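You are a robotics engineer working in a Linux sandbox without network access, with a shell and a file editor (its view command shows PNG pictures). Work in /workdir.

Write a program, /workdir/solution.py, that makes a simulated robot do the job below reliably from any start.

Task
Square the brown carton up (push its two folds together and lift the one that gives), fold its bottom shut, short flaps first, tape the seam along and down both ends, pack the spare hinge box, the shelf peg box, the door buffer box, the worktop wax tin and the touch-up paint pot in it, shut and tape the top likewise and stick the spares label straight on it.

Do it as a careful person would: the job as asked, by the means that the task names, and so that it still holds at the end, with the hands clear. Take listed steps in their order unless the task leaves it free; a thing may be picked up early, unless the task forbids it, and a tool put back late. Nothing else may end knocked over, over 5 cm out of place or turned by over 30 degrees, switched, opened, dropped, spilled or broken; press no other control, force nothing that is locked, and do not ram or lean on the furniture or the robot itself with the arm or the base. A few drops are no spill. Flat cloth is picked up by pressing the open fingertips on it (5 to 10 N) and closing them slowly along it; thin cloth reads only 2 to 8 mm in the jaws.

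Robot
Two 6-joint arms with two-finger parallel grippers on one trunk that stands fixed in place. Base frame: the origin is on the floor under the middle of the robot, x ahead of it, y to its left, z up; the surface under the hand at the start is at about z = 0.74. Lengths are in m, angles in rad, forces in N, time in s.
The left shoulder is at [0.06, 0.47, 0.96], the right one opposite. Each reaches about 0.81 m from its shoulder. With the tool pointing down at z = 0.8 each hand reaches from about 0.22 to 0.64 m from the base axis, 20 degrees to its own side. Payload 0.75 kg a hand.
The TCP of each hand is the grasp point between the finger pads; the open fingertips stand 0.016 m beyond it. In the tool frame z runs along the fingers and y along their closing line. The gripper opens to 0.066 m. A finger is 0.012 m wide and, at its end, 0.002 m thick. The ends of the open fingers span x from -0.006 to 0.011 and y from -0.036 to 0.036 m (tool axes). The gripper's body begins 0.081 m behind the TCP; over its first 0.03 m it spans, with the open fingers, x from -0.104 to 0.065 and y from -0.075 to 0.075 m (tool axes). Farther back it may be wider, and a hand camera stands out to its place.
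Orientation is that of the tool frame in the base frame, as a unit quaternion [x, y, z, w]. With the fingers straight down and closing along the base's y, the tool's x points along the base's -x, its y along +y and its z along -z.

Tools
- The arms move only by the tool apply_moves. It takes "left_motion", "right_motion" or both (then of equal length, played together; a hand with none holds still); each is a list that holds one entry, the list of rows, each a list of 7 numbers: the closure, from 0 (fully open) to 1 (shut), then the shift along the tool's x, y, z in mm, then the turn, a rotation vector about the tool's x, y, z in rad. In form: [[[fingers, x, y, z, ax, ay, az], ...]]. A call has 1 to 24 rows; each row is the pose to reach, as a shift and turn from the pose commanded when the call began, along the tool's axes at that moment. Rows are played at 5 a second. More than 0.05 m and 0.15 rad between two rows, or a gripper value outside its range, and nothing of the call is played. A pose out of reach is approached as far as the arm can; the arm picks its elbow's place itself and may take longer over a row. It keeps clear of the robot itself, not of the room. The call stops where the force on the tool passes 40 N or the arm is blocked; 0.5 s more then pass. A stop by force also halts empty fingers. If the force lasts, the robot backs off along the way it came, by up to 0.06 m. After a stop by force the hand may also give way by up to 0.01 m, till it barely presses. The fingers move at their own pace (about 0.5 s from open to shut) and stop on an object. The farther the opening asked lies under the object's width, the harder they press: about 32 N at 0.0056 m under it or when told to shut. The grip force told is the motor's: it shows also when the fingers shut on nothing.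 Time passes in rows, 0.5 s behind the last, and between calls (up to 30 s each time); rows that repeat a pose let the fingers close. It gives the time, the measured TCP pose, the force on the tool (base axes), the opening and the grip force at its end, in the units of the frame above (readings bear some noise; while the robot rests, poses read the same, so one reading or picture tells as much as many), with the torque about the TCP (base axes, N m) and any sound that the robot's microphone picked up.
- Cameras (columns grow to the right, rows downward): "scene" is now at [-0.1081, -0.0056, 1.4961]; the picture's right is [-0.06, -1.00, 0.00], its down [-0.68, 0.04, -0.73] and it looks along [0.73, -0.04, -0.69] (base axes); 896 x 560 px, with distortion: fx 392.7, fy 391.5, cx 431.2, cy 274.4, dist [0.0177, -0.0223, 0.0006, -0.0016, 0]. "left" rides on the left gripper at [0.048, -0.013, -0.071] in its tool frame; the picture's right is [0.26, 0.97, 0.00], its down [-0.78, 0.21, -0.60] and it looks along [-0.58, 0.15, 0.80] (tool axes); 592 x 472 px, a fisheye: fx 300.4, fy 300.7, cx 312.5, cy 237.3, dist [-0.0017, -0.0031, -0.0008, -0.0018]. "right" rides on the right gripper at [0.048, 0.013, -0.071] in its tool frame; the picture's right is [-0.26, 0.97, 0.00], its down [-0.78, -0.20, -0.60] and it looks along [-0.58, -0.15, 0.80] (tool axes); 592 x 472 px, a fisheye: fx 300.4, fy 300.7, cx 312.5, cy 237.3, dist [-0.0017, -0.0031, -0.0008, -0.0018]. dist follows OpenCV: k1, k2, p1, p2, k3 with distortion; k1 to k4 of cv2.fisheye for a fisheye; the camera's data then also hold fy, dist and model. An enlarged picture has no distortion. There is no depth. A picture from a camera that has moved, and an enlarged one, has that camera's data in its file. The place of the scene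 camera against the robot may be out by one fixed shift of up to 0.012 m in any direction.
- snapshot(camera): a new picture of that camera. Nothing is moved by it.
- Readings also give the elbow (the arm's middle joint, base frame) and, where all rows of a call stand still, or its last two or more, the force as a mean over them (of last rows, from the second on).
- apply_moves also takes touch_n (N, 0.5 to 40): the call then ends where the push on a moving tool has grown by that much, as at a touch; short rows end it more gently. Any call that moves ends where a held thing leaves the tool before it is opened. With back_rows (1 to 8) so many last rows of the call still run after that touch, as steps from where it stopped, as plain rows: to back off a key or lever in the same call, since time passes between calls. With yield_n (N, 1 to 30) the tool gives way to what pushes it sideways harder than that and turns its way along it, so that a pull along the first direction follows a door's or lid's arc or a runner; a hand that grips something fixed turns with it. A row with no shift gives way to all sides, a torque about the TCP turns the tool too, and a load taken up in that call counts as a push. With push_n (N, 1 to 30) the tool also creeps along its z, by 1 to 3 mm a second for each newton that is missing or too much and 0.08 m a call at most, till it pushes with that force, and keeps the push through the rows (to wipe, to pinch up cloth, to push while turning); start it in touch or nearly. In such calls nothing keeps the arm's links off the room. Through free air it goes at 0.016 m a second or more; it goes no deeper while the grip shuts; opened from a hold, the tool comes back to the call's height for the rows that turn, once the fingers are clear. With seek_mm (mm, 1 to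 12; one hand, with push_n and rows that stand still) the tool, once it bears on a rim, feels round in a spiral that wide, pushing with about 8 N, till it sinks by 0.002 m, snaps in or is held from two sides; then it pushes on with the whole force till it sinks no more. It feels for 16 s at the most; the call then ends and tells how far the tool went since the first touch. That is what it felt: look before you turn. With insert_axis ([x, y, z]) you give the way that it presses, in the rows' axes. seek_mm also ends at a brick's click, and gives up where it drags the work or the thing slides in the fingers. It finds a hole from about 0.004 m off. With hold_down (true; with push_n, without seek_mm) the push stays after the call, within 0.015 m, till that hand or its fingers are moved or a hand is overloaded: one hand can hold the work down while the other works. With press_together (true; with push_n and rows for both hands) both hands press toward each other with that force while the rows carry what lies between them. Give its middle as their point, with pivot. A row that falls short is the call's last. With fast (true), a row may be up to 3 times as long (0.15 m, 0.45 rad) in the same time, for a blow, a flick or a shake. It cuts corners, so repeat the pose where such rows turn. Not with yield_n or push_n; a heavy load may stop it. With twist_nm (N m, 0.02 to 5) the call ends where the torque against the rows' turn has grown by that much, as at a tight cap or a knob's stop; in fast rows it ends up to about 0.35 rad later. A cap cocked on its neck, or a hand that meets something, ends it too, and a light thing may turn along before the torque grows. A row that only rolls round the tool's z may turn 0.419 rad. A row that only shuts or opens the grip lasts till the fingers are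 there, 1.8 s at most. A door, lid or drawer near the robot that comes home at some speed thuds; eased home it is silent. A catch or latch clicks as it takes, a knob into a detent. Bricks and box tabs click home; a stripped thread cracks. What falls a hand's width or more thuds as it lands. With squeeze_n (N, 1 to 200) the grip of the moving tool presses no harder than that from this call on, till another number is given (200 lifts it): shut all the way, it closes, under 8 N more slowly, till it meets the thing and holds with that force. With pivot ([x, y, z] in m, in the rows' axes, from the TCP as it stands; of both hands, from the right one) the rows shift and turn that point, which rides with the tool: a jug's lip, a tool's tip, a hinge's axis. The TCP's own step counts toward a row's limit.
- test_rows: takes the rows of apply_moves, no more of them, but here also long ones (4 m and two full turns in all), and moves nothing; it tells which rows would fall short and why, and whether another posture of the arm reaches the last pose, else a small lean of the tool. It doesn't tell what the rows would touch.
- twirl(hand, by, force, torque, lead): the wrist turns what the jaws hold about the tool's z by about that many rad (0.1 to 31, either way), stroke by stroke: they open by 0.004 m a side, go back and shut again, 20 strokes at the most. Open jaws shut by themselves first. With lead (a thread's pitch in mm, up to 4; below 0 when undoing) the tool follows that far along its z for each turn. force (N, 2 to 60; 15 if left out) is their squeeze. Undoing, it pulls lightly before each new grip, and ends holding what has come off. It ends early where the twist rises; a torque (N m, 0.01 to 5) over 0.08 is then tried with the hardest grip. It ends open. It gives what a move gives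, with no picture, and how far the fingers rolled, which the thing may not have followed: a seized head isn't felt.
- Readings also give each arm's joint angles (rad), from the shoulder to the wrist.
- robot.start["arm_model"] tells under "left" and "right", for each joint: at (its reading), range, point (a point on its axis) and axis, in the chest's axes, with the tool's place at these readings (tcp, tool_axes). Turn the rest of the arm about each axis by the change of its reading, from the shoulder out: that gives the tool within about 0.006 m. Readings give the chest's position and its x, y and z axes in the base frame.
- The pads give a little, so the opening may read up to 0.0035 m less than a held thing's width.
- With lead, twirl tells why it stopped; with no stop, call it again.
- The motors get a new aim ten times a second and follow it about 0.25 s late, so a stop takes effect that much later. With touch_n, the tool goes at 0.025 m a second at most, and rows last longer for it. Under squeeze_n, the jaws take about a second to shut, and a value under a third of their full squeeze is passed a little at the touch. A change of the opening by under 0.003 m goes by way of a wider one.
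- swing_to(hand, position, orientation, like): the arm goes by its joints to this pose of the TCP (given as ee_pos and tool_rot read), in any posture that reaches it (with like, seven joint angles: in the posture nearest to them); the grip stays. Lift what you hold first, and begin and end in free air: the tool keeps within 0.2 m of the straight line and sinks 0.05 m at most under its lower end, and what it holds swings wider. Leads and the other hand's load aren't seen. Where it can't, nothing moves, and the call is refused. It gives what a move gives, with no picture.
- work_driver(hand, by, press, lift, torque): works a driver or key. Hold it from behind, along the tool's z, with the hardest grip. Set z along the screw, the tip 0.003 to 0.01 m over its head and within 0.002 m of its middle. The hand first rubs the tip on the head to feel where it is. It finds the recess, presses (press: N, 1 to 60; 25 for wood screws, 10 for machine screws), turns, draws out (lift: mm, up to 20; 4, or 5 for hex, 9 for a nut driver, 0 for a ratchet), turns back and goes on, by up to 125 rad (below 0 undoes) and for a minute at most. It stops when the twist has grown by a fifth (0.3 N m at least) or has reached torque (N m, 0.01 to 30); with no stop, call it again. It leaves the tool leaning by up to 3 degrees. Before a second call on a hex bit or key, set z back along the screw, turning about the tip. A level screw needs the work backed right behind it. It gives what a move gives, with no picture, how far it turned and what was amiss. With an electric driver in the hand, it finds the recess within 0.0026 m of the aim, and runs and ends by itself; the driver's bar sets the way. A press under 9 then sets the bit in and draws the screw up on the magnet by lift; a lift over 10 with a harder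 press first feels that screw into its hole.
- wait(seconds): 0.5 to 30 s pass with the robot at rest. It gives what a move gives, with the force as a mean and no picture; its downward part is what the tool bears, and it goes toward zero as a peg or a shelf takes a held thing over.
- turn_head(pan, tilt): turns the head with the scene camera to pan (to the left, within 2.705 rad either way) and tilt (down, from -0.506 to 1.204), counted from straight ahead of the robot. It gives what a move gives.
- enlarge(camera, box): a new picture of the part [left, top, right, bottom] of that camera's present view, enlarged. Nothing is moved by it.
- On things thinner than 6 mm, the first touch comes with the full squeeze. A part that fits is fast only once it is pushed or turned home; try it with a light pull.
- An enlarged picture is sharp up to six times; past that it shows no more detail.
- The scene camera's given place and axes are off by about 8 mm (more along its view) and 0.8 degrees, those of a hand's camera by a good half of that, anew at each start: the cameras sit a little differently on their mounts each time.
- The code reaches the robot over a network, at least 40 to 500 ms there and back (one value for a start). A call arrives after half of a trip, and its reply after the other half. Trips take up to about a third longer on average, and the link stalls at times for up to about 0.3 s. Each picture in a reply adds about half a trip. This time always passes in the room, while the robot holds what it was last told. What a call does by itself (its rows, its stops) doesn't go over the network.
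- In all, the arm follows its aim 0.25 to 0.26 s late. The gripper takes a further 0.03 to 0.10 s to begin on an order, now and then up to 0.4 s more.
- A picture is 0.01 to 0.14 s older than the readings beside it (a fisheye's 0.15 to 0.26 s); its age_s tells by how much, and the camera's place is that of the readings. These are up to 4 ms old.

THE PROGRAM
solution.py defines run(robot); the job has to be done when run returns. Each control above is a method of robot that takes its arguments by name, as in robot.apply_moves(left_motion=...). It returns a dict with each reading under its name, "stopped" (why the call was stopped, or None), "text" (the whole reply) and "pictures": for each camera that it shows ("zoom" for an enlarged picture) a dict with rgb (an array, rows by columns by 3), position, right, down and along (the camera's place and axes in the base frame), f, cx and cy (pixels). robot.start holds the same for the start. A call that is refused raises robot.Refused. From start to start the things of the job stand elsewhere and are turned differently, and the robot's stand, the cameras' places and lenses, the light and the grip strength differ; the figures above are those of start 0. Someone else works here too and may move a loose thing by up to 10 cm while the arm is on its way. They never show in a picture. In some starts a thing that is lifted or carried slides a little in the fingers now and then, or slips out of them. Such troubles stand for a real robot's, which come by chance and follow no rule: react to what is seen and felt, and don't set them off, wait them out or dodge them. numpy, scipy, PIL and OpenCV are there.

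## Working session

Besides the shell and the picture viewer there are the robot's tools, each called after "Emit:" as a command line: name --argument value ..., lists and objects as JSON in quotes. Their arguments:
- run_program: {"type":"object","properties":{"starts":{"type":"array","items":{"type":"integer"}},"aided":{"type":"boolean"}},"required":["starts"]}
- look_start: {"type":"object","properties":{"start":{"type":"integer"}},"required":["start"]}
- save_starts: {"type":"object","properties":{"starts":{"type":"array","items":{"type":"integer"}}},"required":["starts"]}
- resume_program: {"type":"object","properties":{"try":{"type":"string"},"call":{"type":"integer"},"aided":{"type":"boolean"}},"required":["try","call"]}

Start 0 reads:
clock: 0.0
left_ee_pos: [0.3503, 0.0435, 0.9958]
left_tool_rot: [0.003, 1.0, 0.011, -0.007]
left_ft_force: [0.7, -0.5, -0.5]
left_moment: [-0.01, 0.02, 0.01]
left_finger_gap: 0.0662
left_finger_force: 0.1
left_joint angles: [0.974, 0.618, 0.0, 0.869, 0.0, 1.681, 0.967]
left_elbow: [0.1862, 0.288, 1.1709]
right_ee_pos: [0.3604, -0.2702, 1.0669]
right_tool_rot: [-0.001, 1.0, -0.006, -0.009]
right_ft_force: [0.8, 0.4, 0.1]
right_moment: [0.02, 0.02, 0.0]
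right_finger_gap: 0.0657
right_finger_force: 0.1
right_joint angles: [0.588, 0.019, 0.0, 1.525, 0.0, 1.62, 0.585]
right_elbow: [0.115, -0.4352, 1.2599]
chest position: [-0.0001, -0.0001, 0.9601]
chest axes: [[1.0, 0.0, 0.0], [0.0, 1.0, 0.0], [0.0, 0.0, 1.0]]
head pan, tilt: [-0.058, 0.756]
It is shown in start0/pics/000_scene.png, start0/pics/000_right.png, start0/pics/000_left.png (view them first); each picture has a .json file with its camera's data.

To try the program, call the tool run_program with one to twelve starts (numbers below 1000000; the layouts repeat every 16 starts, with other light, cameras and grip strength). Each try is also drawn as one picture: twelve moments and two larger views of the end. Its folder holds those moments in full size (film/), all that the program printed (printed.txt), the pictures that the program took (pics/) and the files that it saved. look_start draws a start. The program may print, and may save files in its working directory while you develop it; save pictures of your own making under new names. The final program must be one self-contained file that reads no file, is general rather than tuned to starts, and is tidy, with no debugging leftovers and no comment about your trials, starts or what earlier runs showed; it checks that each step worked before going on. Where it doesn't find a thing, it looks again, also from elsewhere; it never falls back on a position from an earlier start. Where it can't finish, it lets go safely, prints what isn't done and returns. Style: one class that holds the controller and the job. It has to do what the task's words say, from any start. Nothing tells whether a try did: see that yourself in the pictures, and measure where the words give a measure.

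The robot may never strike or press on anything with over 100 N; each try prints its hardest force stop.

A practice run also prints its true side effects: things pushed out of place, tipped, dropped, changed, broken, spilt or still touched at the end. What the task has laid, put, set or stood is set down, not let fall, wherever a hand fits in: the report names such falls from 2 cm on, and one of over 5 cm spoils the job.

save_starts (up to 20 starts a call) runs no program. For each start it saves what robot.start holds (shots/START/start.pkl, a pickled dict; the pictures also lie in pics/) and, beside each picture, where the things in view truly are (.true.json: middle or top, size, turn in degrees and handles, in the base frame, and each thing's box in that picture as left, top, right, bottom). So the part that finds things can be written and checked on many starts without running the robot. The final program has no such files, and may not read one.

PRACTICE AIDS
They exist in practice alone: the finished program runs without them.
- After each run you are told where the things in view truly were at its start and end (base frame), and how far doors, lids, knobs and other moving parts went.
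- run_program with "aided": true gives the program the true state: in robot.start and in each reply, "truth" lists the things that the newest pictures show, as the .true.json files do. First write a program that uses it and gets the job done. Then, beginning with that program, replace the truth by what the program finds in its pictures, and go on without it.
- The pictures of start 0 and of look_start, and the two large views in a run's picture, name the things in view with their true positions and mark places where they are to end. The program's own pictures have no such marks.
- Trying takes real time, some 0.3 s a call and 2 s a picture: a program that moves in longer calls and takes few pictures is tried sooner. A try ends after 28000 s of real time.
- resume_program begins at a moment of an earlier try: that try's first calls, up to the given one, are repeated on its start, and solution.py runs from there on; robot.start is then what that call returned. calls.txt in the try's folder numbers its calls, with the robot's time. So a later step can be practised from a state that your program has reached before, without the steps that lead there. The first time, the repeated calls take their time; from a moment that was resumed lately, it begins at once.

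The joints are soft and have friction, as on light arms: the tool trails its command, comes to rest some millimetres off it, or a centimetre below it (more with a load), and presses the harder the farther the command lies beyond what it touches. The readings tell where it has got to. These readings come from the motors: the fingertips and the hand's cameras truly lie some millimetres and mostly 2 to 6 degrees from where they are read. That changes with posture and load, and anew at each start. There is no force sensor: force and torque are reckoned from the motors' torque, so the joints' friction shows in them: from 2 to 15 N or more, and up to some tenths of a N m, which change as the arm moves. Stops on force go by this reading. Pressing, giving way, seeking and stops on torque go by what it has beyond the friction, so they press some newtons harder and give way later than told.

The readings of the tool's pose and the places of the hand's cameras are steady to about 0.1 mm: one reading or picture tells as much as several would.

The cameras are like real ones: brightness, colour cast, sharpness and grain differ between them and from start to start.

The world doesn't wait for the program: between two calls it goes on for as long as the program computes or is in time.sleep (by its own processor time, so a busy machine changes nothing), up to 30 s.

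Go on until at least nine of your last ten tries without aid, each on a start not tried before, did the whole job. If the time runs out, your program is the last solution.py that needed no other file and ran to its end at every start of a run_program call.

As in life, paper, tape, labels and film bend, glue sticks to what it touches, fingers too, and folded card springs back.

```bash
cd /workdir; ls -laR . | head -60; for f in start0/pics/*.json; do echo $f; cat $f; echo; done; nproc; free -g; python3 -c "import numpy, scipy, cv2, PIL; print(numpy.__version__, scipy.__version__, cv2.__version__, PIL.__version__)"; python3 --version
```

```text
.:
total 16
drwxr-xr-x  4 agent agent 4096 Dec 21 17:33 .
drwxr-xr-x 22 root  root  4096 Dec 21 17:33 ..
drwxr-xr-x  2 agent agent 4096 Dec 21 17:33 pics
drwxr-xr-x  3 agent agent 4096 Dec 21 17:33 start0

./pics:
total 8
drwxr-xr-x 2 agent agent 4096 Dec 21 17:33 .
drwxr-xr-x 4 agent agent 4096 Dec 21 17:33 ..

./start0:
total 12
drwxr-xr-x 3 agent agent 4096 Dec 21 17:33 .
drwxr-xr-x 4 agent agent 4096 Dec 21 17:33 ..
drwxr-xr-x 2 agent agent 4096 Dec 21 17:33 pics

./start0/pics:
total 1324
drwxr-xr-x 2 agent agent   4096 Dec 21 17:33 .
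drwxr-xr-x 3 agent agent   4096 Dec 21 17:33 ..
-rw-r--r-- 1 agent agent    274 Jan  1  1970 000_left.json
-rw-r--r-- 1 agent agent 356464 Jan  1  1970 000_left.png
-rw-r--r-- 1 agent agent    278 Jan  1  1970 000_right.json
-rw-r--r-- 1 agent agent 369441 Jan  1  1970 000_right.png
-rw-r--r-- 1 agent agent    279 Jan  1  1970 000_scene.json
-rw-r--r-- 1 agent agent 601296 Jan  1  1970 000_scene.png
start0/pics/000_left.json
{"position": [0.3029, 0.0296, 1.0674], "right": [-0.2509, 0.9678, 0.024], "down": [0.7852, 0.189, 0.5898], "along": [0.5662, 0.1668, -0.8072], "f": 300.4, "cx": 312.5, "cy": 237.3, "fy": 300.7, "dist": [-0.0017, -0.0031, -0.0008, -0.0018], "model": "fisheye", "age_s": 0.24}
start0/pics/000_right.json
{"position": [0.3133, -0.2566, 1.1389], "right": [0.253, 0.9673, -0.0168], "down": [0.7864, -0.1956, 0.5861], "along": [0.5636, -0.1616, -0.8101], "f": 300.4, "cx": 312.5, "cy": 237.3, "fy": 300.7, "dist": [-0.0017, -0.0031, -0.0008, -0.0018], "model": "fisheye", "age_s": 0.18}
start0/pics/000_scene.json
{"position": [-0.1081, -0.0056, 1.4961], "right": [-0.0571, -0.9984, 0.0], "down": [-0.6846, 0.0391, -0.7279], "along": [0.7267, -0.0415, -0.6857], "f": 392.7, "cx": 431.2, "cy": 274.4, "fy": 391.5, "dist": [0.0177, -0.0223, 0.0006, -0.0016, 0], "model": "radial", "age_s": 0.03}
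2
               total        used        free      shared  buff/cache   available
Mem:               3           0           3           0           0           3
Swap:              0           0           0
2.3.5 1.16.1 4.12.0 12.3.0
Python 3.13.15
```

View /workdir/start0/pics/000_scene.png

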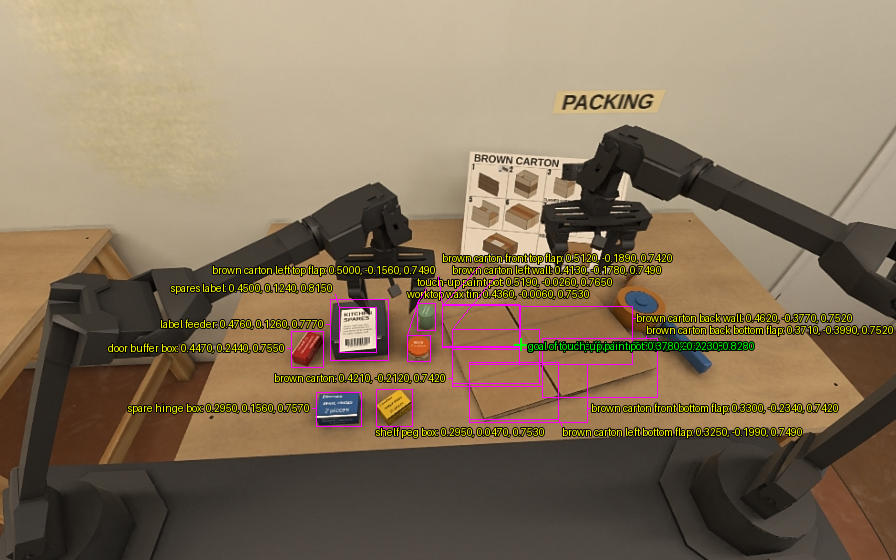

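View /workdir/start0/pics/000_right.png

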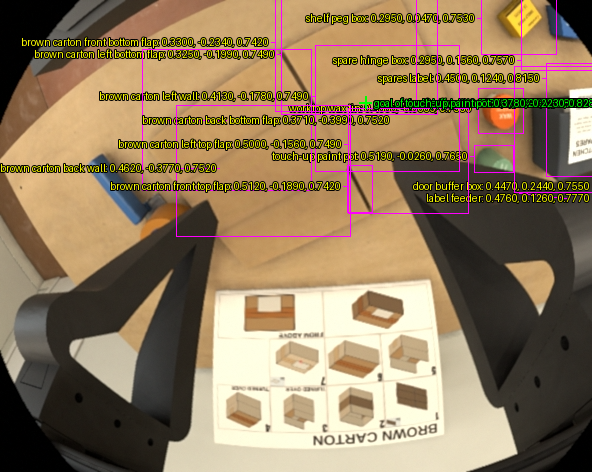

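View /workdir/start0/pics/000_left.png

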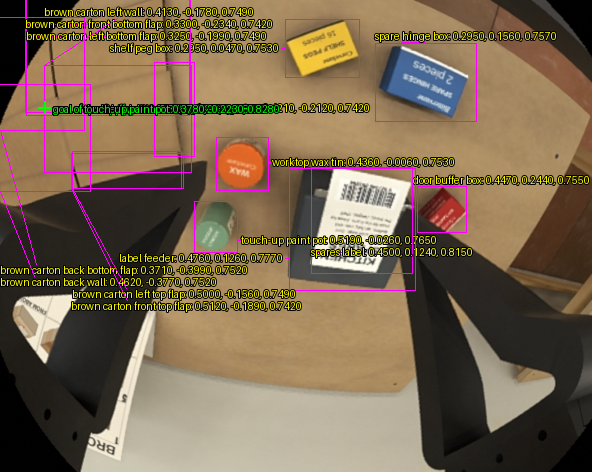

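Emit:
save_starts --starts '[0,1,2,3,4,5,6,7,8,9,10,11,12,13,14,15]'

```text
shots/0: start.pkl, pics/000_scene.true.json, pics/000_right.true.json, pics/000_left.true.json
shots/1: start.pkl, pics/000_scene.true.json, pics/000_right.true.json, pics/000_left.true.json
shots/2: start.pkl, pics/000_scene.true.json, pics/000_right.true.json, pics/000_left.true.json
shots/3: start.pkl, pics/000_scene.true.json, pics/000_right.true.json, pics/000_left.true.json
shots/4: start.pkl, pics/000_scene.true.json, pics/000_right.true.json, pics/000_left.true.json
shots/5: start.pkl, pics/000_scene.true.json, pics/000_right.true.json, pics/000_left.true.json
shots/6: start.pkl, pics/000_scene.true.json, pics/000_right.true.json, pics/000_left.true.json
shots/7: start.pkl, pics/000_scene.true.json, pics/000_right.true.json, pics/000_left.true.json
shots/8: start.pkl, pics/000_scene.true.json, pics/000_right.true.json, pics/000_left.true.json
shots/9: start.pkl, pics/000_scene.true.json, pics/000_right.true.json, pics/000_left.true.json
shots/10: start.pkl, pics/000_scene.true.json, pics/000_right.true.json, pics/000_left.true.json
shots/11: start.pkl, pics/000_scene.true.json, pics/000_right.true.json, pics/000_left.true.json
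shots/12: start.pkl, pics/000_scene.true.json, pics/000_right.true.json, pics/000_left.true.json
shots/13: start.pkl, pics/000_scene.true.json, pics/000_right.true.json, pics/000_left.true.json
shots/14: start.pkl, pics/000_scene.true.json, pics/000_right.true.json, pics/000_left.true.json
shots/15: start.pkl, pics/000_scene.true.json, pics/000_right.true.json, pics/000_left.true.json
```

```bash
cd /workdir; cat shots/0/pics/000_scene.true.json; echo; python3 -c "
import pickle
d=pickle.load(open('shots/0/start.pkl','rb'))
for k,v in d.items():
    if k=='pictures':
        for c,p in v.items(): print(c,{a:(b if a!='rgb' else b.shape) for a,b in p.items()})
    else: print(k,':',v)
"; ls shots/0/pics
```

```text
{"time_s": 0.0, "things": [{"name": "brown carton", "centre": [0.421, -0.212, 0.742], "size": [0.24, 0.101, 0.004], "yaw": -76.0, "tilt": 0, "foot_top_z": [0.74, 0.743], "box": [452, 349, 542, 386]}, {"name": "spare hinge box", "centre": [0.295, 0.156, 0.757], "size": [0.078, 0.05, 0.034], "yaw": -90.0, "tilt": 0, "foot_top_z": [0.74, 0.774], "box": [316, 392, 361, 426]}, {"name": "brown carton inside", "top": [0.378, -0.223, 0.828], "size": [0.228, 0.158], "yaw": -76.0}, {"name": "shelf peg box", "centre": [0.295, 0.047, 0.753], "size": [0.058, 0.04, 0.026], "yaw": -54.0, "tilt": 0, "foot_top_z": [0.74, 0.766], "box": [376, 389, 412, 426]}, {"name": "door buffer box", "centre": [0.447, 0.244, 0.755], "size": [0.07, 0.036, 0.03], "yaw": 159.0, "tilt": 0, "foot_top_z": [0.74, 0.77], "box": [291, 331, 323, 367]}, {"name": "worktop wax tin", "centre": [0.436, -0.006, 0.753], "size": [0.052, 0.052, 0.027], "yaw": -93.0, "tilt": 0, "foot_top_z": [0.74, 0.767], "box": [407, 335, 430, 361]}, {"name": "touch-up paint pot", "centre": [0.519, -0.026, 0.765], "size": [0.042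, 0.042, 0.05], "yaw": 159.0, "tilt": 0, "foot_top_z": [0.74, 0.79], "box": [417, 303, 435, 330]}, {"name": "spares label", "centre": [0.45, 0.124, 0.815], "size": [0.076, 0.114, 0.0], "yaw": -86.0, "tilt": 0, "foot_top_z": [0.814, 0.816], "box": [339, 307, 376, 352]}, {"name": "label feeder", "centre": [0.476, 0.126, 0.777], "size": [0.12, 0.118, 0.075], "yaw": -86.0, "tilt": 0, "foot_top_z": [0.74, 0.815], "box": [330, 299, 388, 360]}, {"name": "brown carton left bottom flap", "centre": [0.325, -0.199, 0.749], "handles": [[0.298, -0.234, 0.75]], "moves": "turns", "axis": [0.24, -0.97, 0.03], "pivot": [0.367, -0.189, 0.749], "now": 0.0, "shut_open": [90.0, 0.0], "box": [469, 362, 558, 419]}, {"name": "brown carton front bottom flap", "centre": [0.33, -0.234, 0.742], "handles": [[0.287, -0.205, 0.742]], "moves": "turns", "axis": [-0.24, 0.97, 0.0], "pivot": [0.372, -0.224, 0.742], "now": 0.0, "shut_open": [90.0, 0.0], "box": [469, 364, 587, 422]}, {"name": "brown carton left wall", "centre": [0.413, -0.178, 0.749], "moves": "turns", "axis": [-0.97, -0.24, 0.0], "pivot": [0.433, -0.26, 0.75], "now": 2.0, "shut_open": [90.0, 0.0], "box": [452, 329, 539, 383]}, {"name": "brown carton back bottom flap", "centre": [0.371, -0.399, 0.752], "handles": [[0.347, -0.446, 0.752]], "moves": "turns", "axis": [0.24, -0.97, 0.0], "pivot": [0.413, -0.389, 0.752], "now": 0.0, "shut_open": [90.0, 0.0], "box": [542, 338, 657, 397]}, {"name": "brown carton back wall", "centre": [0.462, -0.377, 0.752], "moves": "turns", "axis": [-0.97, -0.24, 0.0], "pivot": [0.491, -0.493, 0.75], "now": 178.0, "shut_open": [90.0, 0.0], "box": [519, 306, 632, 364]}, {"name": "brown carton left top flap", "centre": [0.5, -0.156, 0.749], "handles": [[0.534, -0.148, 0.749]], "moves": "turns", "axis": [-0.24, 0.97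, -0.03], "pivot": [0.458, -0.167, 0.749], "now": 0.0, "shut_open": [90.0, 0.0], "box": [442, 304, 519, 347]}, {"name": "brown carton front top flap", "centre": [0.512, -0.189, 0.742], "handles": [[0.546, -0.181, 0.742]], "moves": "turns", "axis": [0.24, -0.97, 0.0], "pivot": [0.47, -0.2, 0.742], "now": 0.0, "shut_open": [90.0, 0.0], "box": [442, 305, 520, 346]}]}
stopped : None
text : clock: 0.0
left_ee_pos: [0.3503, 0.0435, 0.9958]
left_tool_rot: [0.003, 1.0, 0.011, -0.007]
left_ft_force: [0.7, -0.5, -0.5]
left_moment: [-0.01, 0.02, 0.01]
left_finger_gap: 0.0662
left_finger_force: 0.1
left_joint angles: [0.974, 0.618, 0.0, 0.869, 0.0, 1.681, 0.967]
left_elbow: [0.1862, 0.288, 1.1709]
right_ee_pos: [0.3604, -0.2702, 1.0669]
right_tool_rot: [-0.001, 1.0, -0.006, -0.009]
right_ft_force: [0.8, 0.4, 0.1]
right_moment: [0.02, 0.02, 0.0]
right_finger_gap: 0.0657
right_finger_force: 0.1
right_joint angles: [0.588, 0.019, 0.0, 1.525, 0.0, 1.62, 0.585]
right_elbow: [0.115, -0.4352, 1.2599]
chest position: [-0.0001, -0.0001, 0.9601]
chest axes: [[1.0, 0.0, 0.0], [0.0, 1.0, 0.0], [0.0, 0.0, 1.0]]
head pan, tilt: [-0.058, 0.756]
clock : 0.0
left_ee_pos : [0.3503, 0.0435, 0.9958]
left_tool_rot : [0.003, 1.0, 0.011, -0.007]
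left_ft_force : [0.7, -0.5, -0.5]
left_moment : [-0.01, 0.02, 0.01]
left_finger_gap : 0.0662
left_finger_force : 0.1
left_joint angles : [0.974, 0.618, 0.0, 0.869, 0.0, 1.681, 0.967]
left_elbow : [0.1862, 0.288, 1.1709]
right_ee_pos : [0.3604, -0.2702, 1.0669]
right_tool_rot : [-0.001, 1.0, -0.006, -0.009]
right_ft_force : [0.8, 0.4, 0.1]
right_moment : [0.02, 0.02, 0.0]
right_finger_gap : 0.0657
right_finger_force : 0.1
right_joint angles : [0.588, 0.019, 0.0, 1.525, 0.0, 1.62, 0.585]
right_elbow : [0.115, -0.4352, 1.2599]
chest position : [-0.0001, -0.0001, 0.9601]
chest axes : [[1.0, 0.0, 0.0], [0.0, 1.0, 0.0], [0.0, 0.0, 1.0]]
head pan, tilt : [-0.058, 0.756]
scene {'position': array([-0.1081, -0.0056,  1.4961]), 'right': array([-0.0571, -0.9984,  0.    ]), 'down': array([-0.6846,  0.0391, -0.7279]), 'along': array([ 0.7267, -0.0415, -0.6857]), 'f': 392.7, 'cx': 431.2, 'cy': 274.4, 'fy': 391.5, 'dist': array([ 0.0177, -0.0223,  0.0006, -0.0016,  0.    ]), 'model': 'radial', 'age_s': 0.03, 'rgb': (560, 896, 3)}
right {'position': array([ 0.3133, -0.2566,  1.1389]), 'right': array([ 0.253 ,  0.9673, -0.0168]), 'down': array([ 0.7864, -0.1956,  0.5861]), 'along': array([ 0.5636, -0.1616, -0.8101]), 'f': 300.4, 'cx': 312.5, 'cy': 237.3, 'fy': 300.7, 'dist': array([-0.0017, -0.0031, -0.0008, -0.0018]), 'model': 'fisheye', 'age_s': 0.18, 'rgb': (472, 592, 3)}
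left {'position': array([0.3029, 0.0296, 1.0674]), 'right': array([-0.2509,  0.9678,  0.024 ]), 'down': array([0.7852, 0.189 , 0.5898]), 'along': array([ 0.5662,  0.1668, -0.8072]), 'f': 300.4, 'cx': 312.5, 'cy': 237.3, 'fy': 300.7, 'dist': array([-0.0017, -0.0031, -0.0008, -0.0018]), 'model': 'fisheye', 'age_s': 0.24, 'rgb': (472, 592, 3)}
arm_model : {'left': {'at': [0.9732, 0.61715, 0.0, 0.8697, 0.00035, 1.68075, 0.96726], 'range': [[-3.05433, 3.05433], [-1.81514, 1.22173], [0.0, 0.0], [0.03491, 3.10669], [-3.05433, 3.05433], [-1.8326, 2.19911], [-3.05433, 3.05433]], 'point': [[0.06, 0.47, -0.0481], [0.06, 0.47, 0.0], [0.06, 0.47, 0.0], [0.185, 0.2863, 0.2102], [0.2971, 0.1216, 0.227], [0.3532, 0.0392, 0.2354], [0.3516, 0.0414, 0.1307]], 'axis': [[0.0, 0.0, -1.0], [0.8267, 0.5626, 0.0], [0.0, 0.0, 0.0], [0.8267, 0.5626, 0.0], [-0.5606, 0.8238, -0.084], [0.8267, 0.5626, -0.0003], [0.0148, -0.0212, 0.9997]], 'slides': [False, False, False, False, False, False, False], 'tcp': [0.3503, 0.0434, 0.0357], 'tool_axes': [[-0.9999, 0.0051, 0.0141], [0.0054, 0.9998, 0.0211], [-0.014, 0.0212, -0.9997]]}, 'right': {'at': [0.58748, 0.01902, 0.0, 1.52559, -0.0007, 1.61932, 0.58399], 'range': [[-3.05433, 3.05433], [-1.81514, 1.22173], [0.0, 0.0], [0.03491, 3.10669], [-3.05433, 3.05433], [-1.8326, 2.19911], [-3.05433, 3.05433]], 'point': [[0.06, -0.47, -0.048], [0.06, -0.47, 0.0], [0.06, -0.47, 0.0], [0.1143, -0.4338, 0.2988], [0.2807, -0.323, 0.3041], [0.3639, -0.2676, 0.3067], [0.362, -0.269, 0.202]], 'axis': [[0.0, 0.0, 1.0], [-0.5542, 0.8324, 0.0], [0.0, 0.0, 0.0], [-0.5542, 0.8324, 0.0], [0.8321, 0.554, 0.0262], [-0.5542, 0.8324, -0.0007], [-0.0181, -0.0129, -0.9998]], 'slides': [False, False, False, False, False, False, False], 'tcp': [0.3604, -0.2702, 0.107], 'tool_axes': [[-0.9998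, -0.0025, 0.0173], [-0.0027, 0.9999, -0.0129], [-0.0173, -0.0129, -0.9998]]}}
000_left.json
000_left.png
000_left.true.json
000_right.json
000_right.png
000_right.true.json
000_scene.json
000_scene.png
000_scene.true.json
```

```bash
cd /workdir; mkdir -p tmp; python3 -c "
from PIL import Image
for k in range(4):
    W=Image.new('RGB',(1792,1120))
    for i in range(4):
        W.paste(Image.open(f'shots/{k*4+i}/pics/000_scene.png'),((i%2)*896,(i//2)*560))
    W.save(f'tmp/m{k}.png')
"
```

```text
(no output)
```

View /workdir/tmp/m0.png

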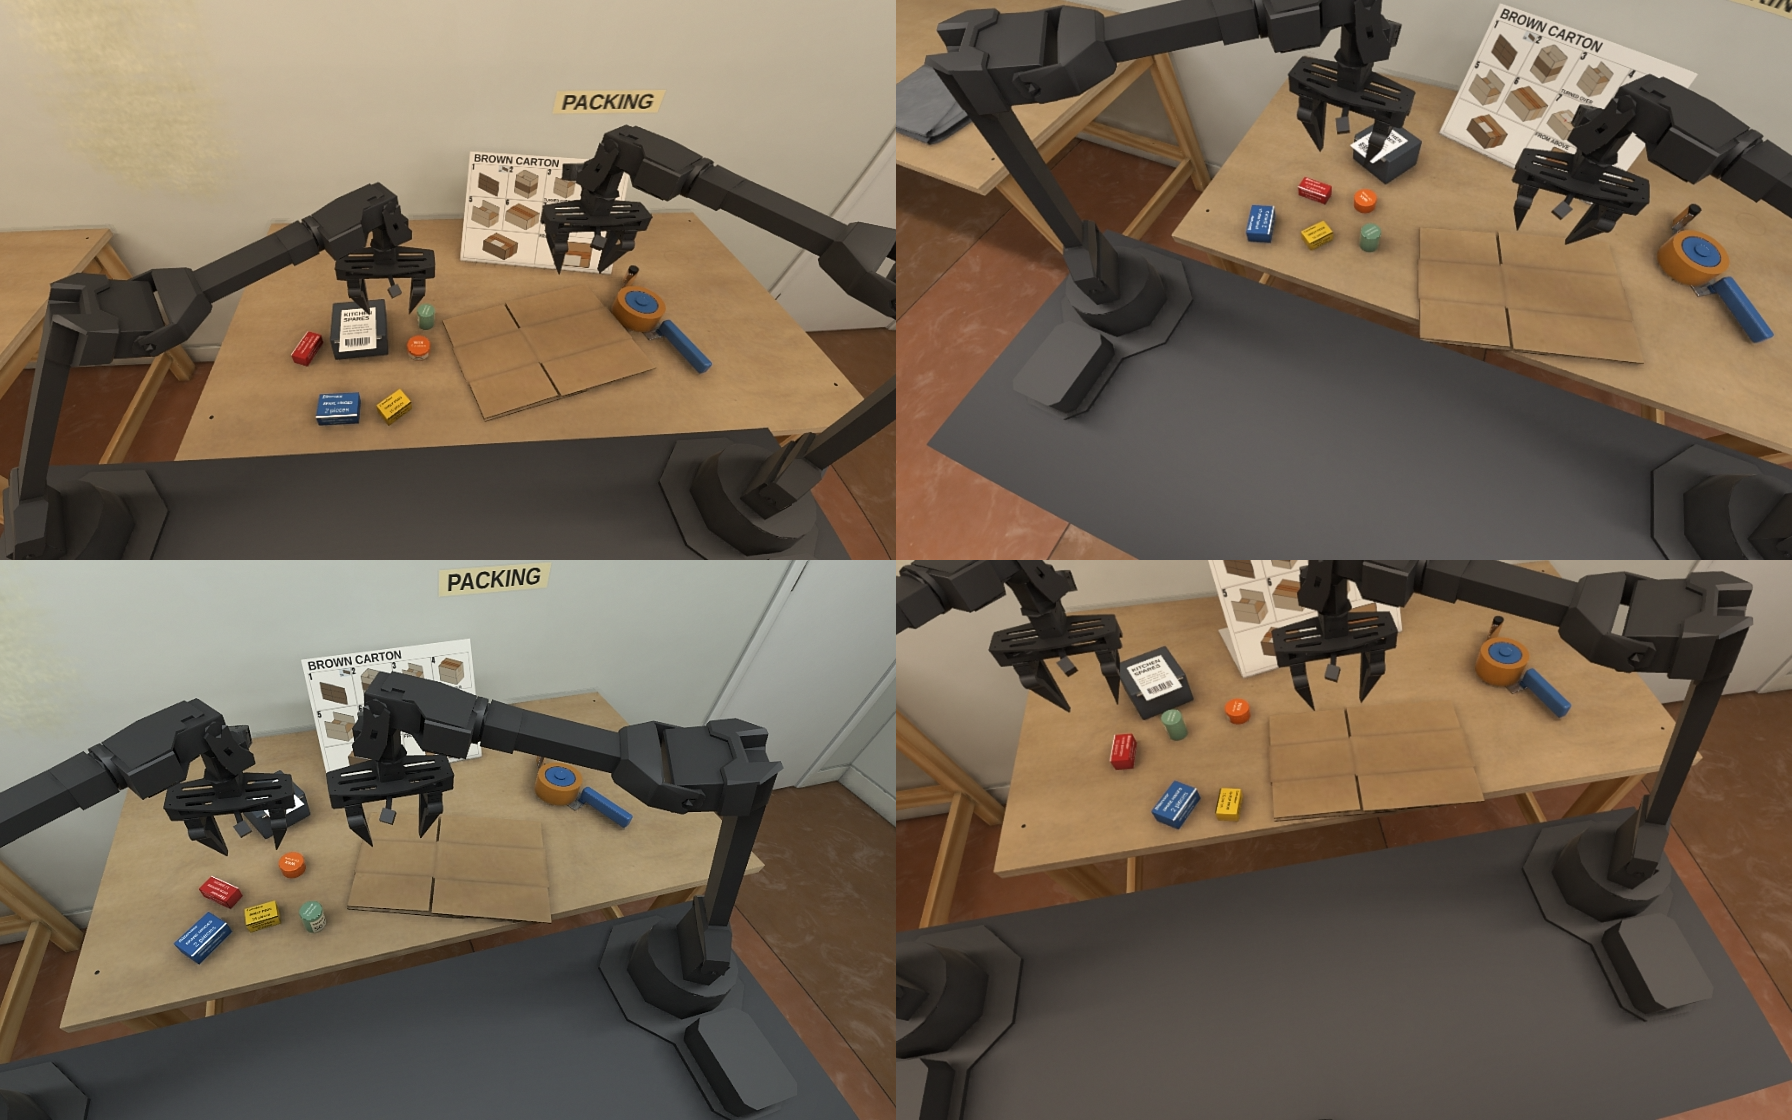

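View /workdir/tmp/m1.png

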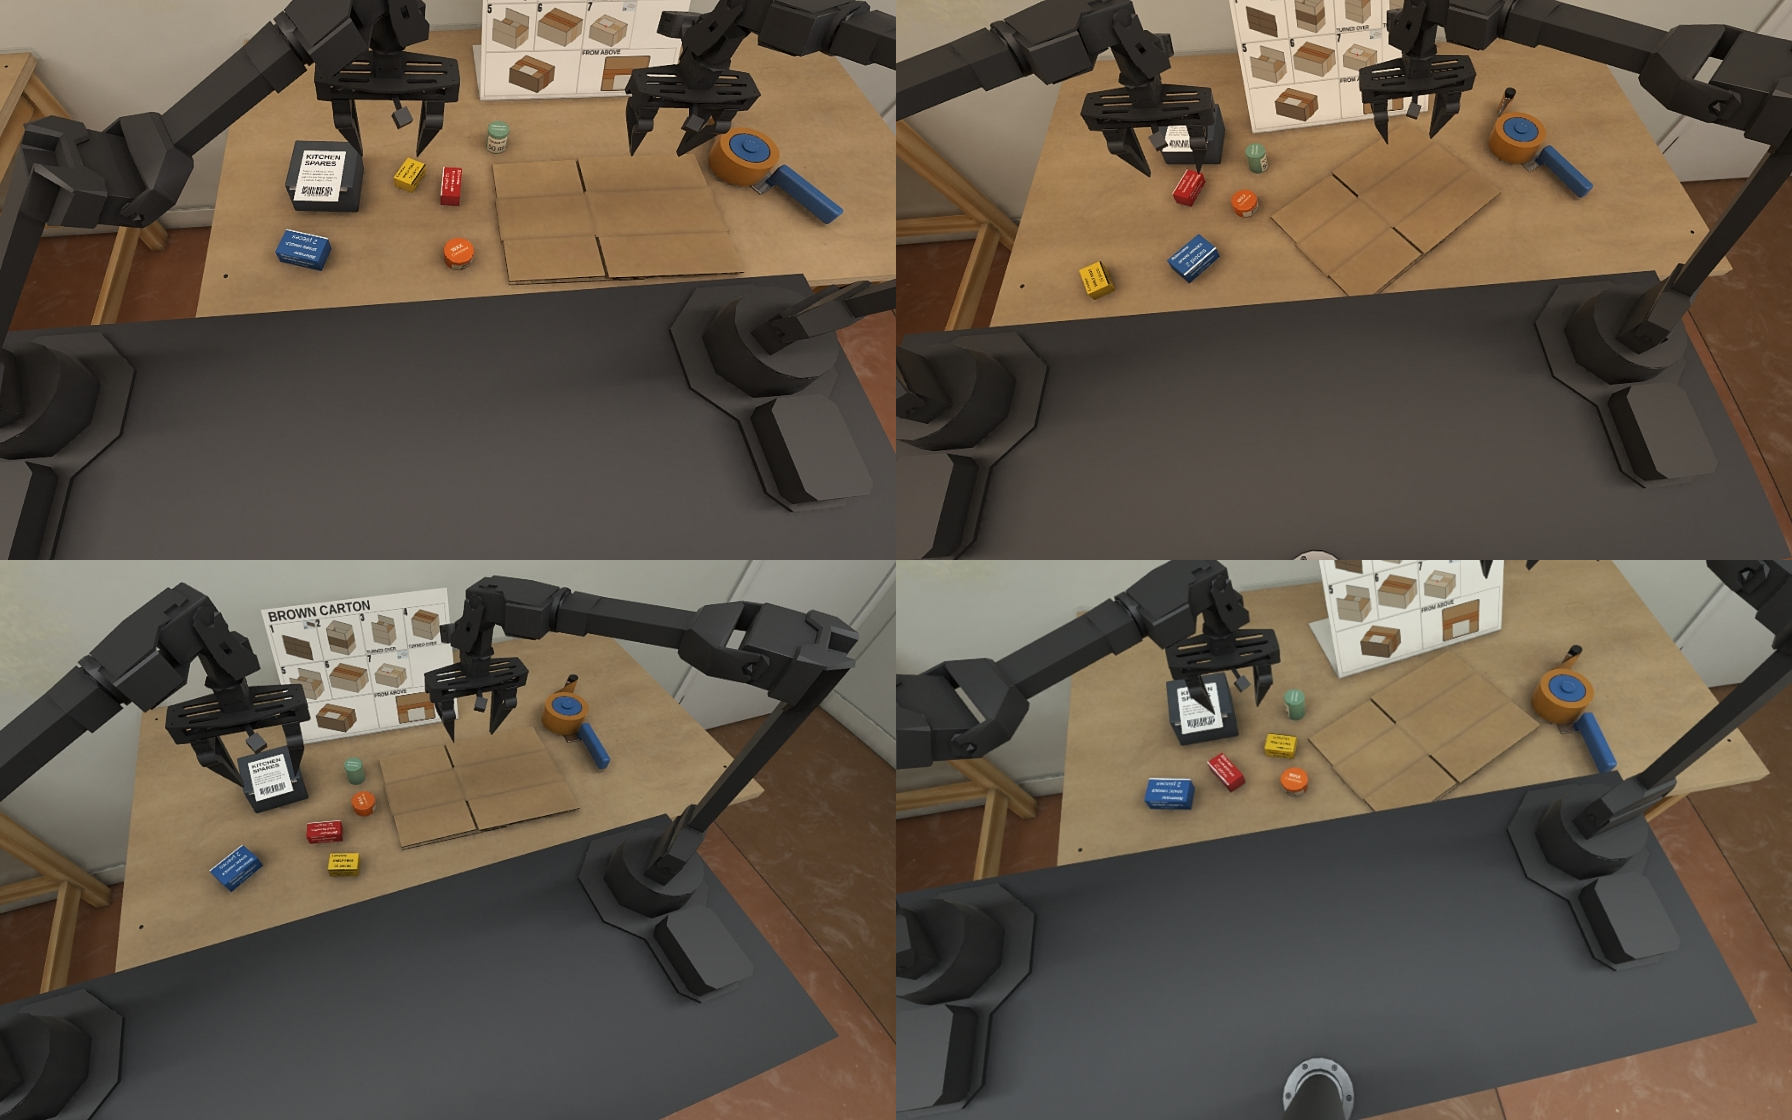

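```bash
cd /workdir; python3 -c "
import json,pickle
for s in range(16):
    T={}
    for c in ['scene','left','right']:
        for t in json.load(open(f'shots/{s}/pics/000_{c}.true.json'))['things']: T[t['name']]=t
    d=pickle.load(open(f'shots/{s}/start.pkl','rb'))
    print('--',s,d['left_ee_pos'],d['right_ee_pos'],d['head pan, tilt'],d['pictures']['scene']['position'],d['arm_model']['left']['point'][1])
    for n,t in T.items():
        if 'moves' in t: continue
        print('  ',n,t.get('centre',t.get('top')),t['size'],t['yaw'])
" | head -200
```

```text
-- 0 [0.3503, 0.0435, 0.9958] [0.3604, -0.2702, 1.0669] [-0.058, 0.756] [-0.1081 -0.0056  1.4961] [0.06, 0.47, 0.0]
   brown carton [0.421, -0.212, 0.742] [0.24, 0.101, 0.004] -76.0
   spare hinge box [0.295, 0.156, 0.757] [0.078, 0.05, 0.034] -90.0
   brown carton inside [0.378, -0.223, 0.828] [0.228, 0.158] -76.0
   shelf peg box [0.295, 0.047, 0.753] [0.058, 0.04, 0.026] -54.0
   door buffer box [0.447, 0.244, 0.755] [0.07, 0.036, 0.03] 159.0
   worktop wax tin [0.436, -0.006, 0.753] [0.052, 0.052, 0.027] -93.0
   touch-up paint pot [0.519, -0.026, 0.765] [0.042, 0.042, 0.05] 159.0
   spares label [0.45, 0.124, 0.815] [0.076, 0.114, 0.0] -86.0
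   label feeder [0.476, 0.126, 0.777] [0.12, 0.118, 0.075] -86.0
-- 1 [0.3068, 0.1776, 1.0679] [0.33, -0.1249, 1.0056] [0.368, 1.025] [-0.1325  0.0287  1.4719] [0.06, 0.47, 0.0]
   brown carton [0.379, -0.102, 0.742] [0.24, 0.101, 0.004] -75.0
   spare hinge box [0.35, 0.371, 0.757] [0.078, 0.05, 0.034] 17.0
   brown carton inside [0.336, -0.114, 0.828] [0.228, 0.158] -75.0
   shelf peg box [0.368, 0.247, 0.753] [0.058, 0.04, 0.026] -36.0
   door buffer box [0.486, 0.3, 0.755] [0.07, 0.036, 0.03] -93.0
   worktop wax tin [0.5, 0.181, 0.753] [0.052, 0.052, 0.027] 59.0
   touch-up paint pot [0.395, 0.136, 0.765] [0.042, 0.042, 0.05] 145.0
   spares label [0.627, 0.195, 0.815] [0.076, 0.114, 0.0] -118.0
-- 2 [0.3328, 0.1197, 1.0204] [0.2757, -0.0857, 1.0563] [-0.25, 0.829] [-0.1155 -0.0234  1.489 ] [0.06, 0.47, 0.0]
   brown carton [0.461, -0.145, 0.742] [0.24, 0.101, 0.004] -110.0
   spare hinge box [0.365, 0.274, 0.757] [0.078, 0.05, 0.034] -45.0
   brown carton inside [0.419, -0.13, 0.828] [0.228, 0.158] -110.0
   shelf peg box [0.388, 0.171, 0.753] [0.058, 0.04, 0.026] -84.0
   door buffer box [0.464, 0.251, 0.755] [0.07, 0.036, 0.03] 50.0
   worktop wax tin [0.502, 0.109, 0.753] [0.052, 0.052, 0.027] 61.0
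   touch-up paint pot [0.355, 0.075, 0.765] [0.042, 0.042, 0.05] -42.0
   spares label [0.651, 0.125, 0.815] [0.076, 0.114, 0.0] -62.0
   label feeder [0.673, 0.137, 0.777] [0.12, 0.118, 0.075] -62.0
-- 3 [0.4121, 0.2228, 1.0077] [0.3323, -0.1173, 1.0238] [-0.183, 1.035] [-0.1294 -0.0143  1.4711] [0.06, 0.47, 0.0]
   brown carton [0.446, -0.131, 0.742] [0.24, 0.101, 0.004] -95.0
   spare hinge box [0.383, 0.174, 0.757] [0.078, 0.05, 0.034] -34.0
   brown carton inside [0.402, -0.126, 0.828] [0.228, 0.158] -95.0
   shelf peg box [0.367, 0.077, 0.753] [0.058, 0.04, 0.026] 166.0
   door buffer box [0.536, 0.276, 0.755] [0.07, 0.036, 0.03] 175.0
   worktop wax tin [0.608, 0.039, 0.753] [0.052, 0.052, 0.027] 162.0
   touch-up paint pot [0.581, 0.171, 0.765] [0.042, 0.042, 0.05] 164.0
   spares label [0.675, 0.196, 0.815] [0.076, 0.114, 0.0] -68.0
-- 4 [0.2883, -0.0023, 1.0398] [0.3184, -0.3663, 0.9841] [-0.077, 1.047] [-0.1293 -0.006   1.4701] [0.06, 0.47, 0.0]
   brown carton [0.375, -0.298, 0.742] [0.24, 0.101, 0.004] -92.0
   spare hinge box [0.332, 0.174, 0.757] [0.078, 0.05, 0.034] 71.0
   brown carton inside [0.33, -0.296, 0.828] [0.228, 0.158] -92.0
   shelf peg box [0.492, -0.021, 0.753] [0.058, 0.04, 0.026] -32.0
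   door buffer box [0.456, -0.098, 0.755] [0.07, 0.036, 0.03] 170.0
   worktop wax tin [0.304, -0.095, 0.753] [0.052, 0.052, 0.027] -63.0
   touch-up paint pot [0.566, -0.201, 0.765] [0.042, 0.042, 0.05] -99.0
   spares label [0.45, 0.137, 0.815] [0.076, 0.114, 0.0] -97.0
-- 5 [0.3213, 0.1481, 1.0079] [0.3705, -0.1914, 0.9948] [-0.094, 1.073] [-0.1317 -0.0071  1.4681] [0.06, 0.47, 0.0]
   brown carton [0.373, -0.13, 0.742] [0.24, 0.101, 0.004] -55.0
   spare hinge box [0.32, 0.189, 0.757] [0.078, 0.05, 0.034] -46.0
   brown carton inside [0.336, -0.156, 0.828] [0.228, 0.158] -55.0
   shelf peg box [0.292, 0.366, 0.753] [0.058, 0.04, 0.026] 25.0
   door buffer box [0.496, 0.208, 0.755] [0.07, 0.036, 0.03] 157.0
   worktop wax tin [0.446, 0.093, 0.753] [0.052, 0.052, 0.027] -40.0
   touch-up paint pot [0.557, 0.065, 0.765] [0.042, 0.042, 0.05] -4.0
   spares label [0.598, 0.205, 0.815] [0.076, 0.114, 0.0] -95.0
-- 6 [0.2818, 0.0651, 1.0741] [0.3387, -0.2445, 1.0139] [-0.314, 0.993] [-0.1287 -0.0253  1.4744] [0.06, 0.47, 0.0]
   spare hinge box [0.363, 0.226, 0.757] [0.078, 0.05, 0.034] 123.0
   brown carton inside [0.397, -0.223, 0.828] [0.228, 0.158] -93.0
   shelf peg box [0.307, 0.021, 0.753] [0.058, 0.04, 0.026] -107.0
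   door buffer box [0.397, 0.044, 0.755] [0.07, 0.036, 0.03] 78.0
   worktop wax tin [0.448, -0.051, 0.753] [0.052, 0.052, 0.027] 4.0
   touch-up paint pot [0.54, -0.052, 0.765] [0.042, 0.042, 0.05] 63.0
   spares label [0.533, 0.126, 0.815] [0.076, 0.114, 0.0] -86.0
   label feeder [0.559, 0.128, 0.777] [0.12, 0.118, 0.075] -86.0
-- 7 [0.3505, 0.0294, 0.9537] [0.4112, -0.395, 1.0828] [-0.194, 1.122] [-0.137  -0.0137  1.4645] [0.06, 0.47, 0.0]
   brown carton [0.349, -0.255, 0.742] [0.24, 0.101, 0.004] -64.0
   spare hinge box [0.328, 0.19, 0.757] [0.078, 0.05, 0.034] 78.0
   brown carton inside [0.309, -0.275, 0.828] [0.228, 0.158] -64.0
   shelf peg box [0.403, -0.034, 0.753] [0.058, 0.04, 0.026] 71.0
   door buffer box [0.358, 0.081, 0.755] [0.07, 0.036, 0.03] -150.0
   worktop wax tin [0.312, -0.047, 0.753] [0.052, 0.052, 0.027] -117.0
   touch-up paint pot [0.493, -0.078, 0.765] [0.042, 0.042, 0.05] 164.0
   spares label [0.476, 0.109, 0.815] [0.076, 0.114, 0.0] -88.0
   label feeder [0.502, 0.11, 0.777] [0.12, 0.118, 0.075] -88.0
-- 8 [0.3517, 0.6832, 0.9758] [0.2598, -0.1281, 1.0855] [0.105, 0.963] [-0.1227  0.0089  1.4769] [0.06, 0.47, 0.0]
   brown carton [0.452, -0.188, 0.742] [0.24, 0.101, 0.004] -70.0
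   spare hinge box [0.595, 0.028, 0.757] [0.078, 0.05, 0.034] 46.0
   brown carton inside [0.41, -0.203, 0.828] [0.228, 0.158] -70.0
   shelf peg box [0.373, 0.063, 0.753] [0.058, 0.04, 0.026] -64.0
   door buffer box [0.381, 0.172, 0.755] [0.07, 0.036, 0.03] 108.0
   worktop wax tin [0.475, 0.045, 0.753] [0.052, 0.052, 0.027] 43.0
   touch-up paint pot [0.48, 0.178, 0.765] [0.042, 0.042, 0.05] 129.0
   spares label [0.603, 0.21, 0.815] [0.076, 0.114, 0.0] -67.0
-- 9 [0.2747, 0.0919, 1.0503] [0.3622, -0.2078, 1.045] [-0.106, 1.056] [-0.1303 -0.0082  1.4695] [0.06, 0.47, 0.0]
   brown carton [0.362, -0.182, 0.742] [0.24, 0.101, 0.004] -83.0
   spare hinge box [0.358, 0.151, 0.757] [0.078, 0.05, 0.034] -171.0
   brown carton inside [0.318, -0.188, 0.828] [0.228, 0.158] -83.0
   shelf peg box [0.379, 0.034, 0.753] [0.058, 0.04, 0.026] -59.0
   door buffer box [0.479, 0.141, 0.755] [0.07, 0.036, 0.03] -150.0
   worktop wax tin [0.483, 0.259, 0.753] [0.052, 0.052, 0.027] 4.0
   touch-up paint pot [0.503, 0.015, 0.765] [0.042, 0.042, 0.05] 27.0
   spares label [0.594, 0.17, 0.815] [0.076, 0.114, 0.0] -83.0
-- 10 [0.3304, 0.1267, 1.05] [0.3385, -0.097, 1.0165] [0.017, 0.897] [-0.1173  0.0016  1.4826] [0.06, 0.47, 0.0]
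   spare hinge box [0.348, 0.111, 0.757] [0.078, 0.05, 0.034] 39.0
   brown carton inside [0.395, -0.115, 0.828] [0.228, 0.158] -98.0
   shelf peg box [0.356, 0.311, 0.753] [0.058, 0.04, 0.026] -33.0
   door buffer box [0.589, 0.234, 0.755] [0.07, 0.036, 0.03] 118.0
   worktop wax tin [0.456, 0.176, 0.753] [0.052, 0.052, 0.027] -71.0
   touch-up paint pot [0.449, 0.076, 0.765] [0.042, 0.042, 0.05] 113.0
   spares label [0.654, 0.1, 0.815] [0.076, 0.114, 0.0] -112.0
-- 11 [0.3337, 0.7084, 1.0518] [0.3278, -0.1311, 1.0007] [0.115, 0.696] [-0.1054  0.0119  1.5019] [0.06, 0.47, 0.0]
   brown carton [0.517, -0.154, 0.742] [0.24, 0.101, 0.004] -102.0
   spare hinge box [0.353, 0.171, 0.757] [0.078, 0.05, 0.034] 89.0
   brown carton inside [0.473, -0.144, 0.828] [0.228, 0.158] -102.0
   shelf peg box [0.392, 0.051, 0.753] [0.058, 0.04, 0.026] 78.0
   door buffer box [0.472, 0.195, 0.755] [0.07, 0.036, 0.03] 90.0
   worktop wax tin [0.519, 0.06, 0.753] [0.052, 0.052, 0.027] 173.0
   touch-up paint pot [0.556, 0.128, 0.765] [0.042, 0.042, 0.05] 4.0
   spares label [0.637, 0.224, 0.815] [0.076, 0.114, 0.0] -82.0
-- 12 [0.3482, 0.0558, 1.0125] [0.4064, -0.3345, 1.0547] [-0.187, 1.051] [-0.1307 -0.0144  1.4699] [0.06, 0.47, 0.0]
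   brown carton [0.355, -0.215, 0.742] [0.24, 0.101, 0.004] -90.0
   spare hinge box [0.526, -0.024, 0.757] [0.078, 0.05, 0.034] 3.0
   brown carton inside [0.31, -0.215, 0.828] [0.228, 0.158] -90.0
   shelf peg box [0.294, 0.18, 0.753] [0.058, 0.04, 0.026] 22.0
   door buffer box [0.355, -0.057, 0.755] [0.07, 0.036, 0.03] -151.0
   worktop wax tin [0.404, 0.143, 0.753] [0.052, 0.052, 0.027] -2.0
   touch-up paint pot [0.441, -0.049, 0.765] [0.042, 0.042, 0.05] -13.0
   spares label [0.48, 0.08, 0.815] [0.076, 0.114, 0.0] -90.0
   label feeder [0.506, 0.08, 0.777] [0.12, 0.118, 0.075] -90.0
-- 13 [0.3738, 0.1863, 1.0078] [0.3351, -0.1102, 1.0486] [-0.124, 0.757] [-0.1089 -0.0123  1.4958] [0.06, 0.47, 0.0]
   brown carton [0.487, -0.142, 0.742] [0.24, 0.101, 0.004] -112.0
   spare hinge box [0.392, 0.192, 0.757] [0.078, 0.05, 0.034] 100.0
   brown carton inside [0.445, -0.126, 0.828] [0.228, 0.158] -112.0
   shelf peg box [0.338, 0.027, 0.753] [0.058, 0.04, 0.026] -52.0
   door buffer box [0.494, 0.179, 0.755] [0.07, 0.036, 0.03] -62.0
   worktop wax tin [0.37, 0.286, 0.753] [0.052, 0.052, 0.027] -118.0
   touch-up paint pot [0.48, 0.069, 0.765] [0.042, 0.042, 0.05] -167.0
   spares label [0.609, 0.121, 0.815] [0.076, 0.114, 0.0] -94.0
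   label feeder [0.635, 0.119, 0.777] [0.12, 0.118, 0.075] -94.0
-- 14 [0.3546, 0.2217, 1.0582] [0.3364, -0.1043, 0.9932] [0.272, 1.026] [-0.1302  0.0215  1.4718] [0.06, 0.47, 0.0]
   brown carton [0.432, -0.1, 0.742] [0.24, 0.101, 0.004] -57.0
   spare hinge box [0.45, 0.188, 0.757] [0.078, 0.05, 0.034] 93.0
   brown carton inside [0.395, -0.124, 0.828] [0.228, 0.158] -57.0
   shelf peg box [0.345, 0.161, 0.753] [0.058, 0.04, 0.026] 93.0
   door buffer box [0.292, 0.306, 0.755] [0.07, 0.036, 0.03] 66.0
   worktop wax tin [0.545, 0.106, 0.753] [0.052, 0.052, 0.027] 165.0
   touch-up paint pot [0.456, 0.302, 0.765] [0.042, 0.042, 0.05] -155.0
   spares label [0.572, 0.231, 0.815] [0.076, 0.114, 0.0] -72.0
-- 15 [0.3849, 0.6261, 0.9455] [0.3636, -0.354, 1.0821] [-0.099, 0.852] [-0.1146 -0.0092  1.4868] [0.06, 0.47, 0.0]
   brown carton [0.329, -0.233, 0.742] [0.24, 0.101, 0.004] -85.0
   spare hinge box [0.331, 0.068, 0.757] [0.078, 0.05, 0.034] -141.0
   brown carton inside [0.285, -0.237, 0.828] [0.228, 0.158] -85.0
   shelf peg box [0.306, 0.226, 0.753] [0.058, 0.04, 0.026] -75.0
   door buffer box [0.277, -0.035, 0.755] [0.07, 0.036, 0.03] 86.0
   worktop wax tin [0.37, -0.035, 0.753] [0.052, 0.052, 0.027] 125.0
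   touch-up paint pot [0.583, -0.061, 0.765] [0.042, 0.042, 0.05] 171.0
   spares label [0.541, 0.105, 0.815] [0.076, 0.114, 0.0] -82.0
```

```bash
cd /workdir; cat > solution.py <<'EOF'
import numpy as np, os, sys, time
from scipy.spatial.transform import Rotation as Rot
from PIL import Image

def run(robot):
    print(os.getcwd(), os.listdir('.'), sys.version)
    print([a for a in dir(robot) if not a.startswith('_')])
    s = robot.start
    def R(h, r): return Rot.from_quat(r[h+'_tool_rot'])
    r = robot.swing_to(hand='left', position=[0.35, 0.5, 1.1], orientation=[0,1,0,0])
    print(r['text'])
    r = robot.swing_to(hand='right', position=[0.3, -0.65, 1.1], orientation=[0,1,0,0])
    print(r['text'], list(r['pictures']))
    r = robot.snapshot(camera='scene')
    print(r['text'])
    r = robot.enlarge(camera='scene', box=[450,140,640,280])
    print(r['text'], {k:(v if k!='rgb' else v.shape) for k,v in r['pictures']['zoom'].items()})
    r = robot.enlarge(camera='scene', box=[590,250,740,390])
    r = robot.enlarge(camera='scene', box=[310,280,410,370])
    r = robot.enlarge(camera='scene', box=[430,270,670,430])
    r = robot.enlarge(camera='scene', box=[460,160,560,230])
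    r = robot.enlarge(camera='scene', box=[540,160,640,230])
    r = robot.enlarge(camera='scene', box=[460,215,630,280])
    r = robot.apply_moves(right_motion=[[[0,0,0,10,0,0,0]]])
    print(r['text'], list(r['pictures']), list(r))
    r = robot.test_rows(right_motion=[[[0,-100,0,300,0,0,0],[0,-1000,0,300,0,0,0]]])
    print(r['text'], list(r))
EOF
```

```text
(no output)
```

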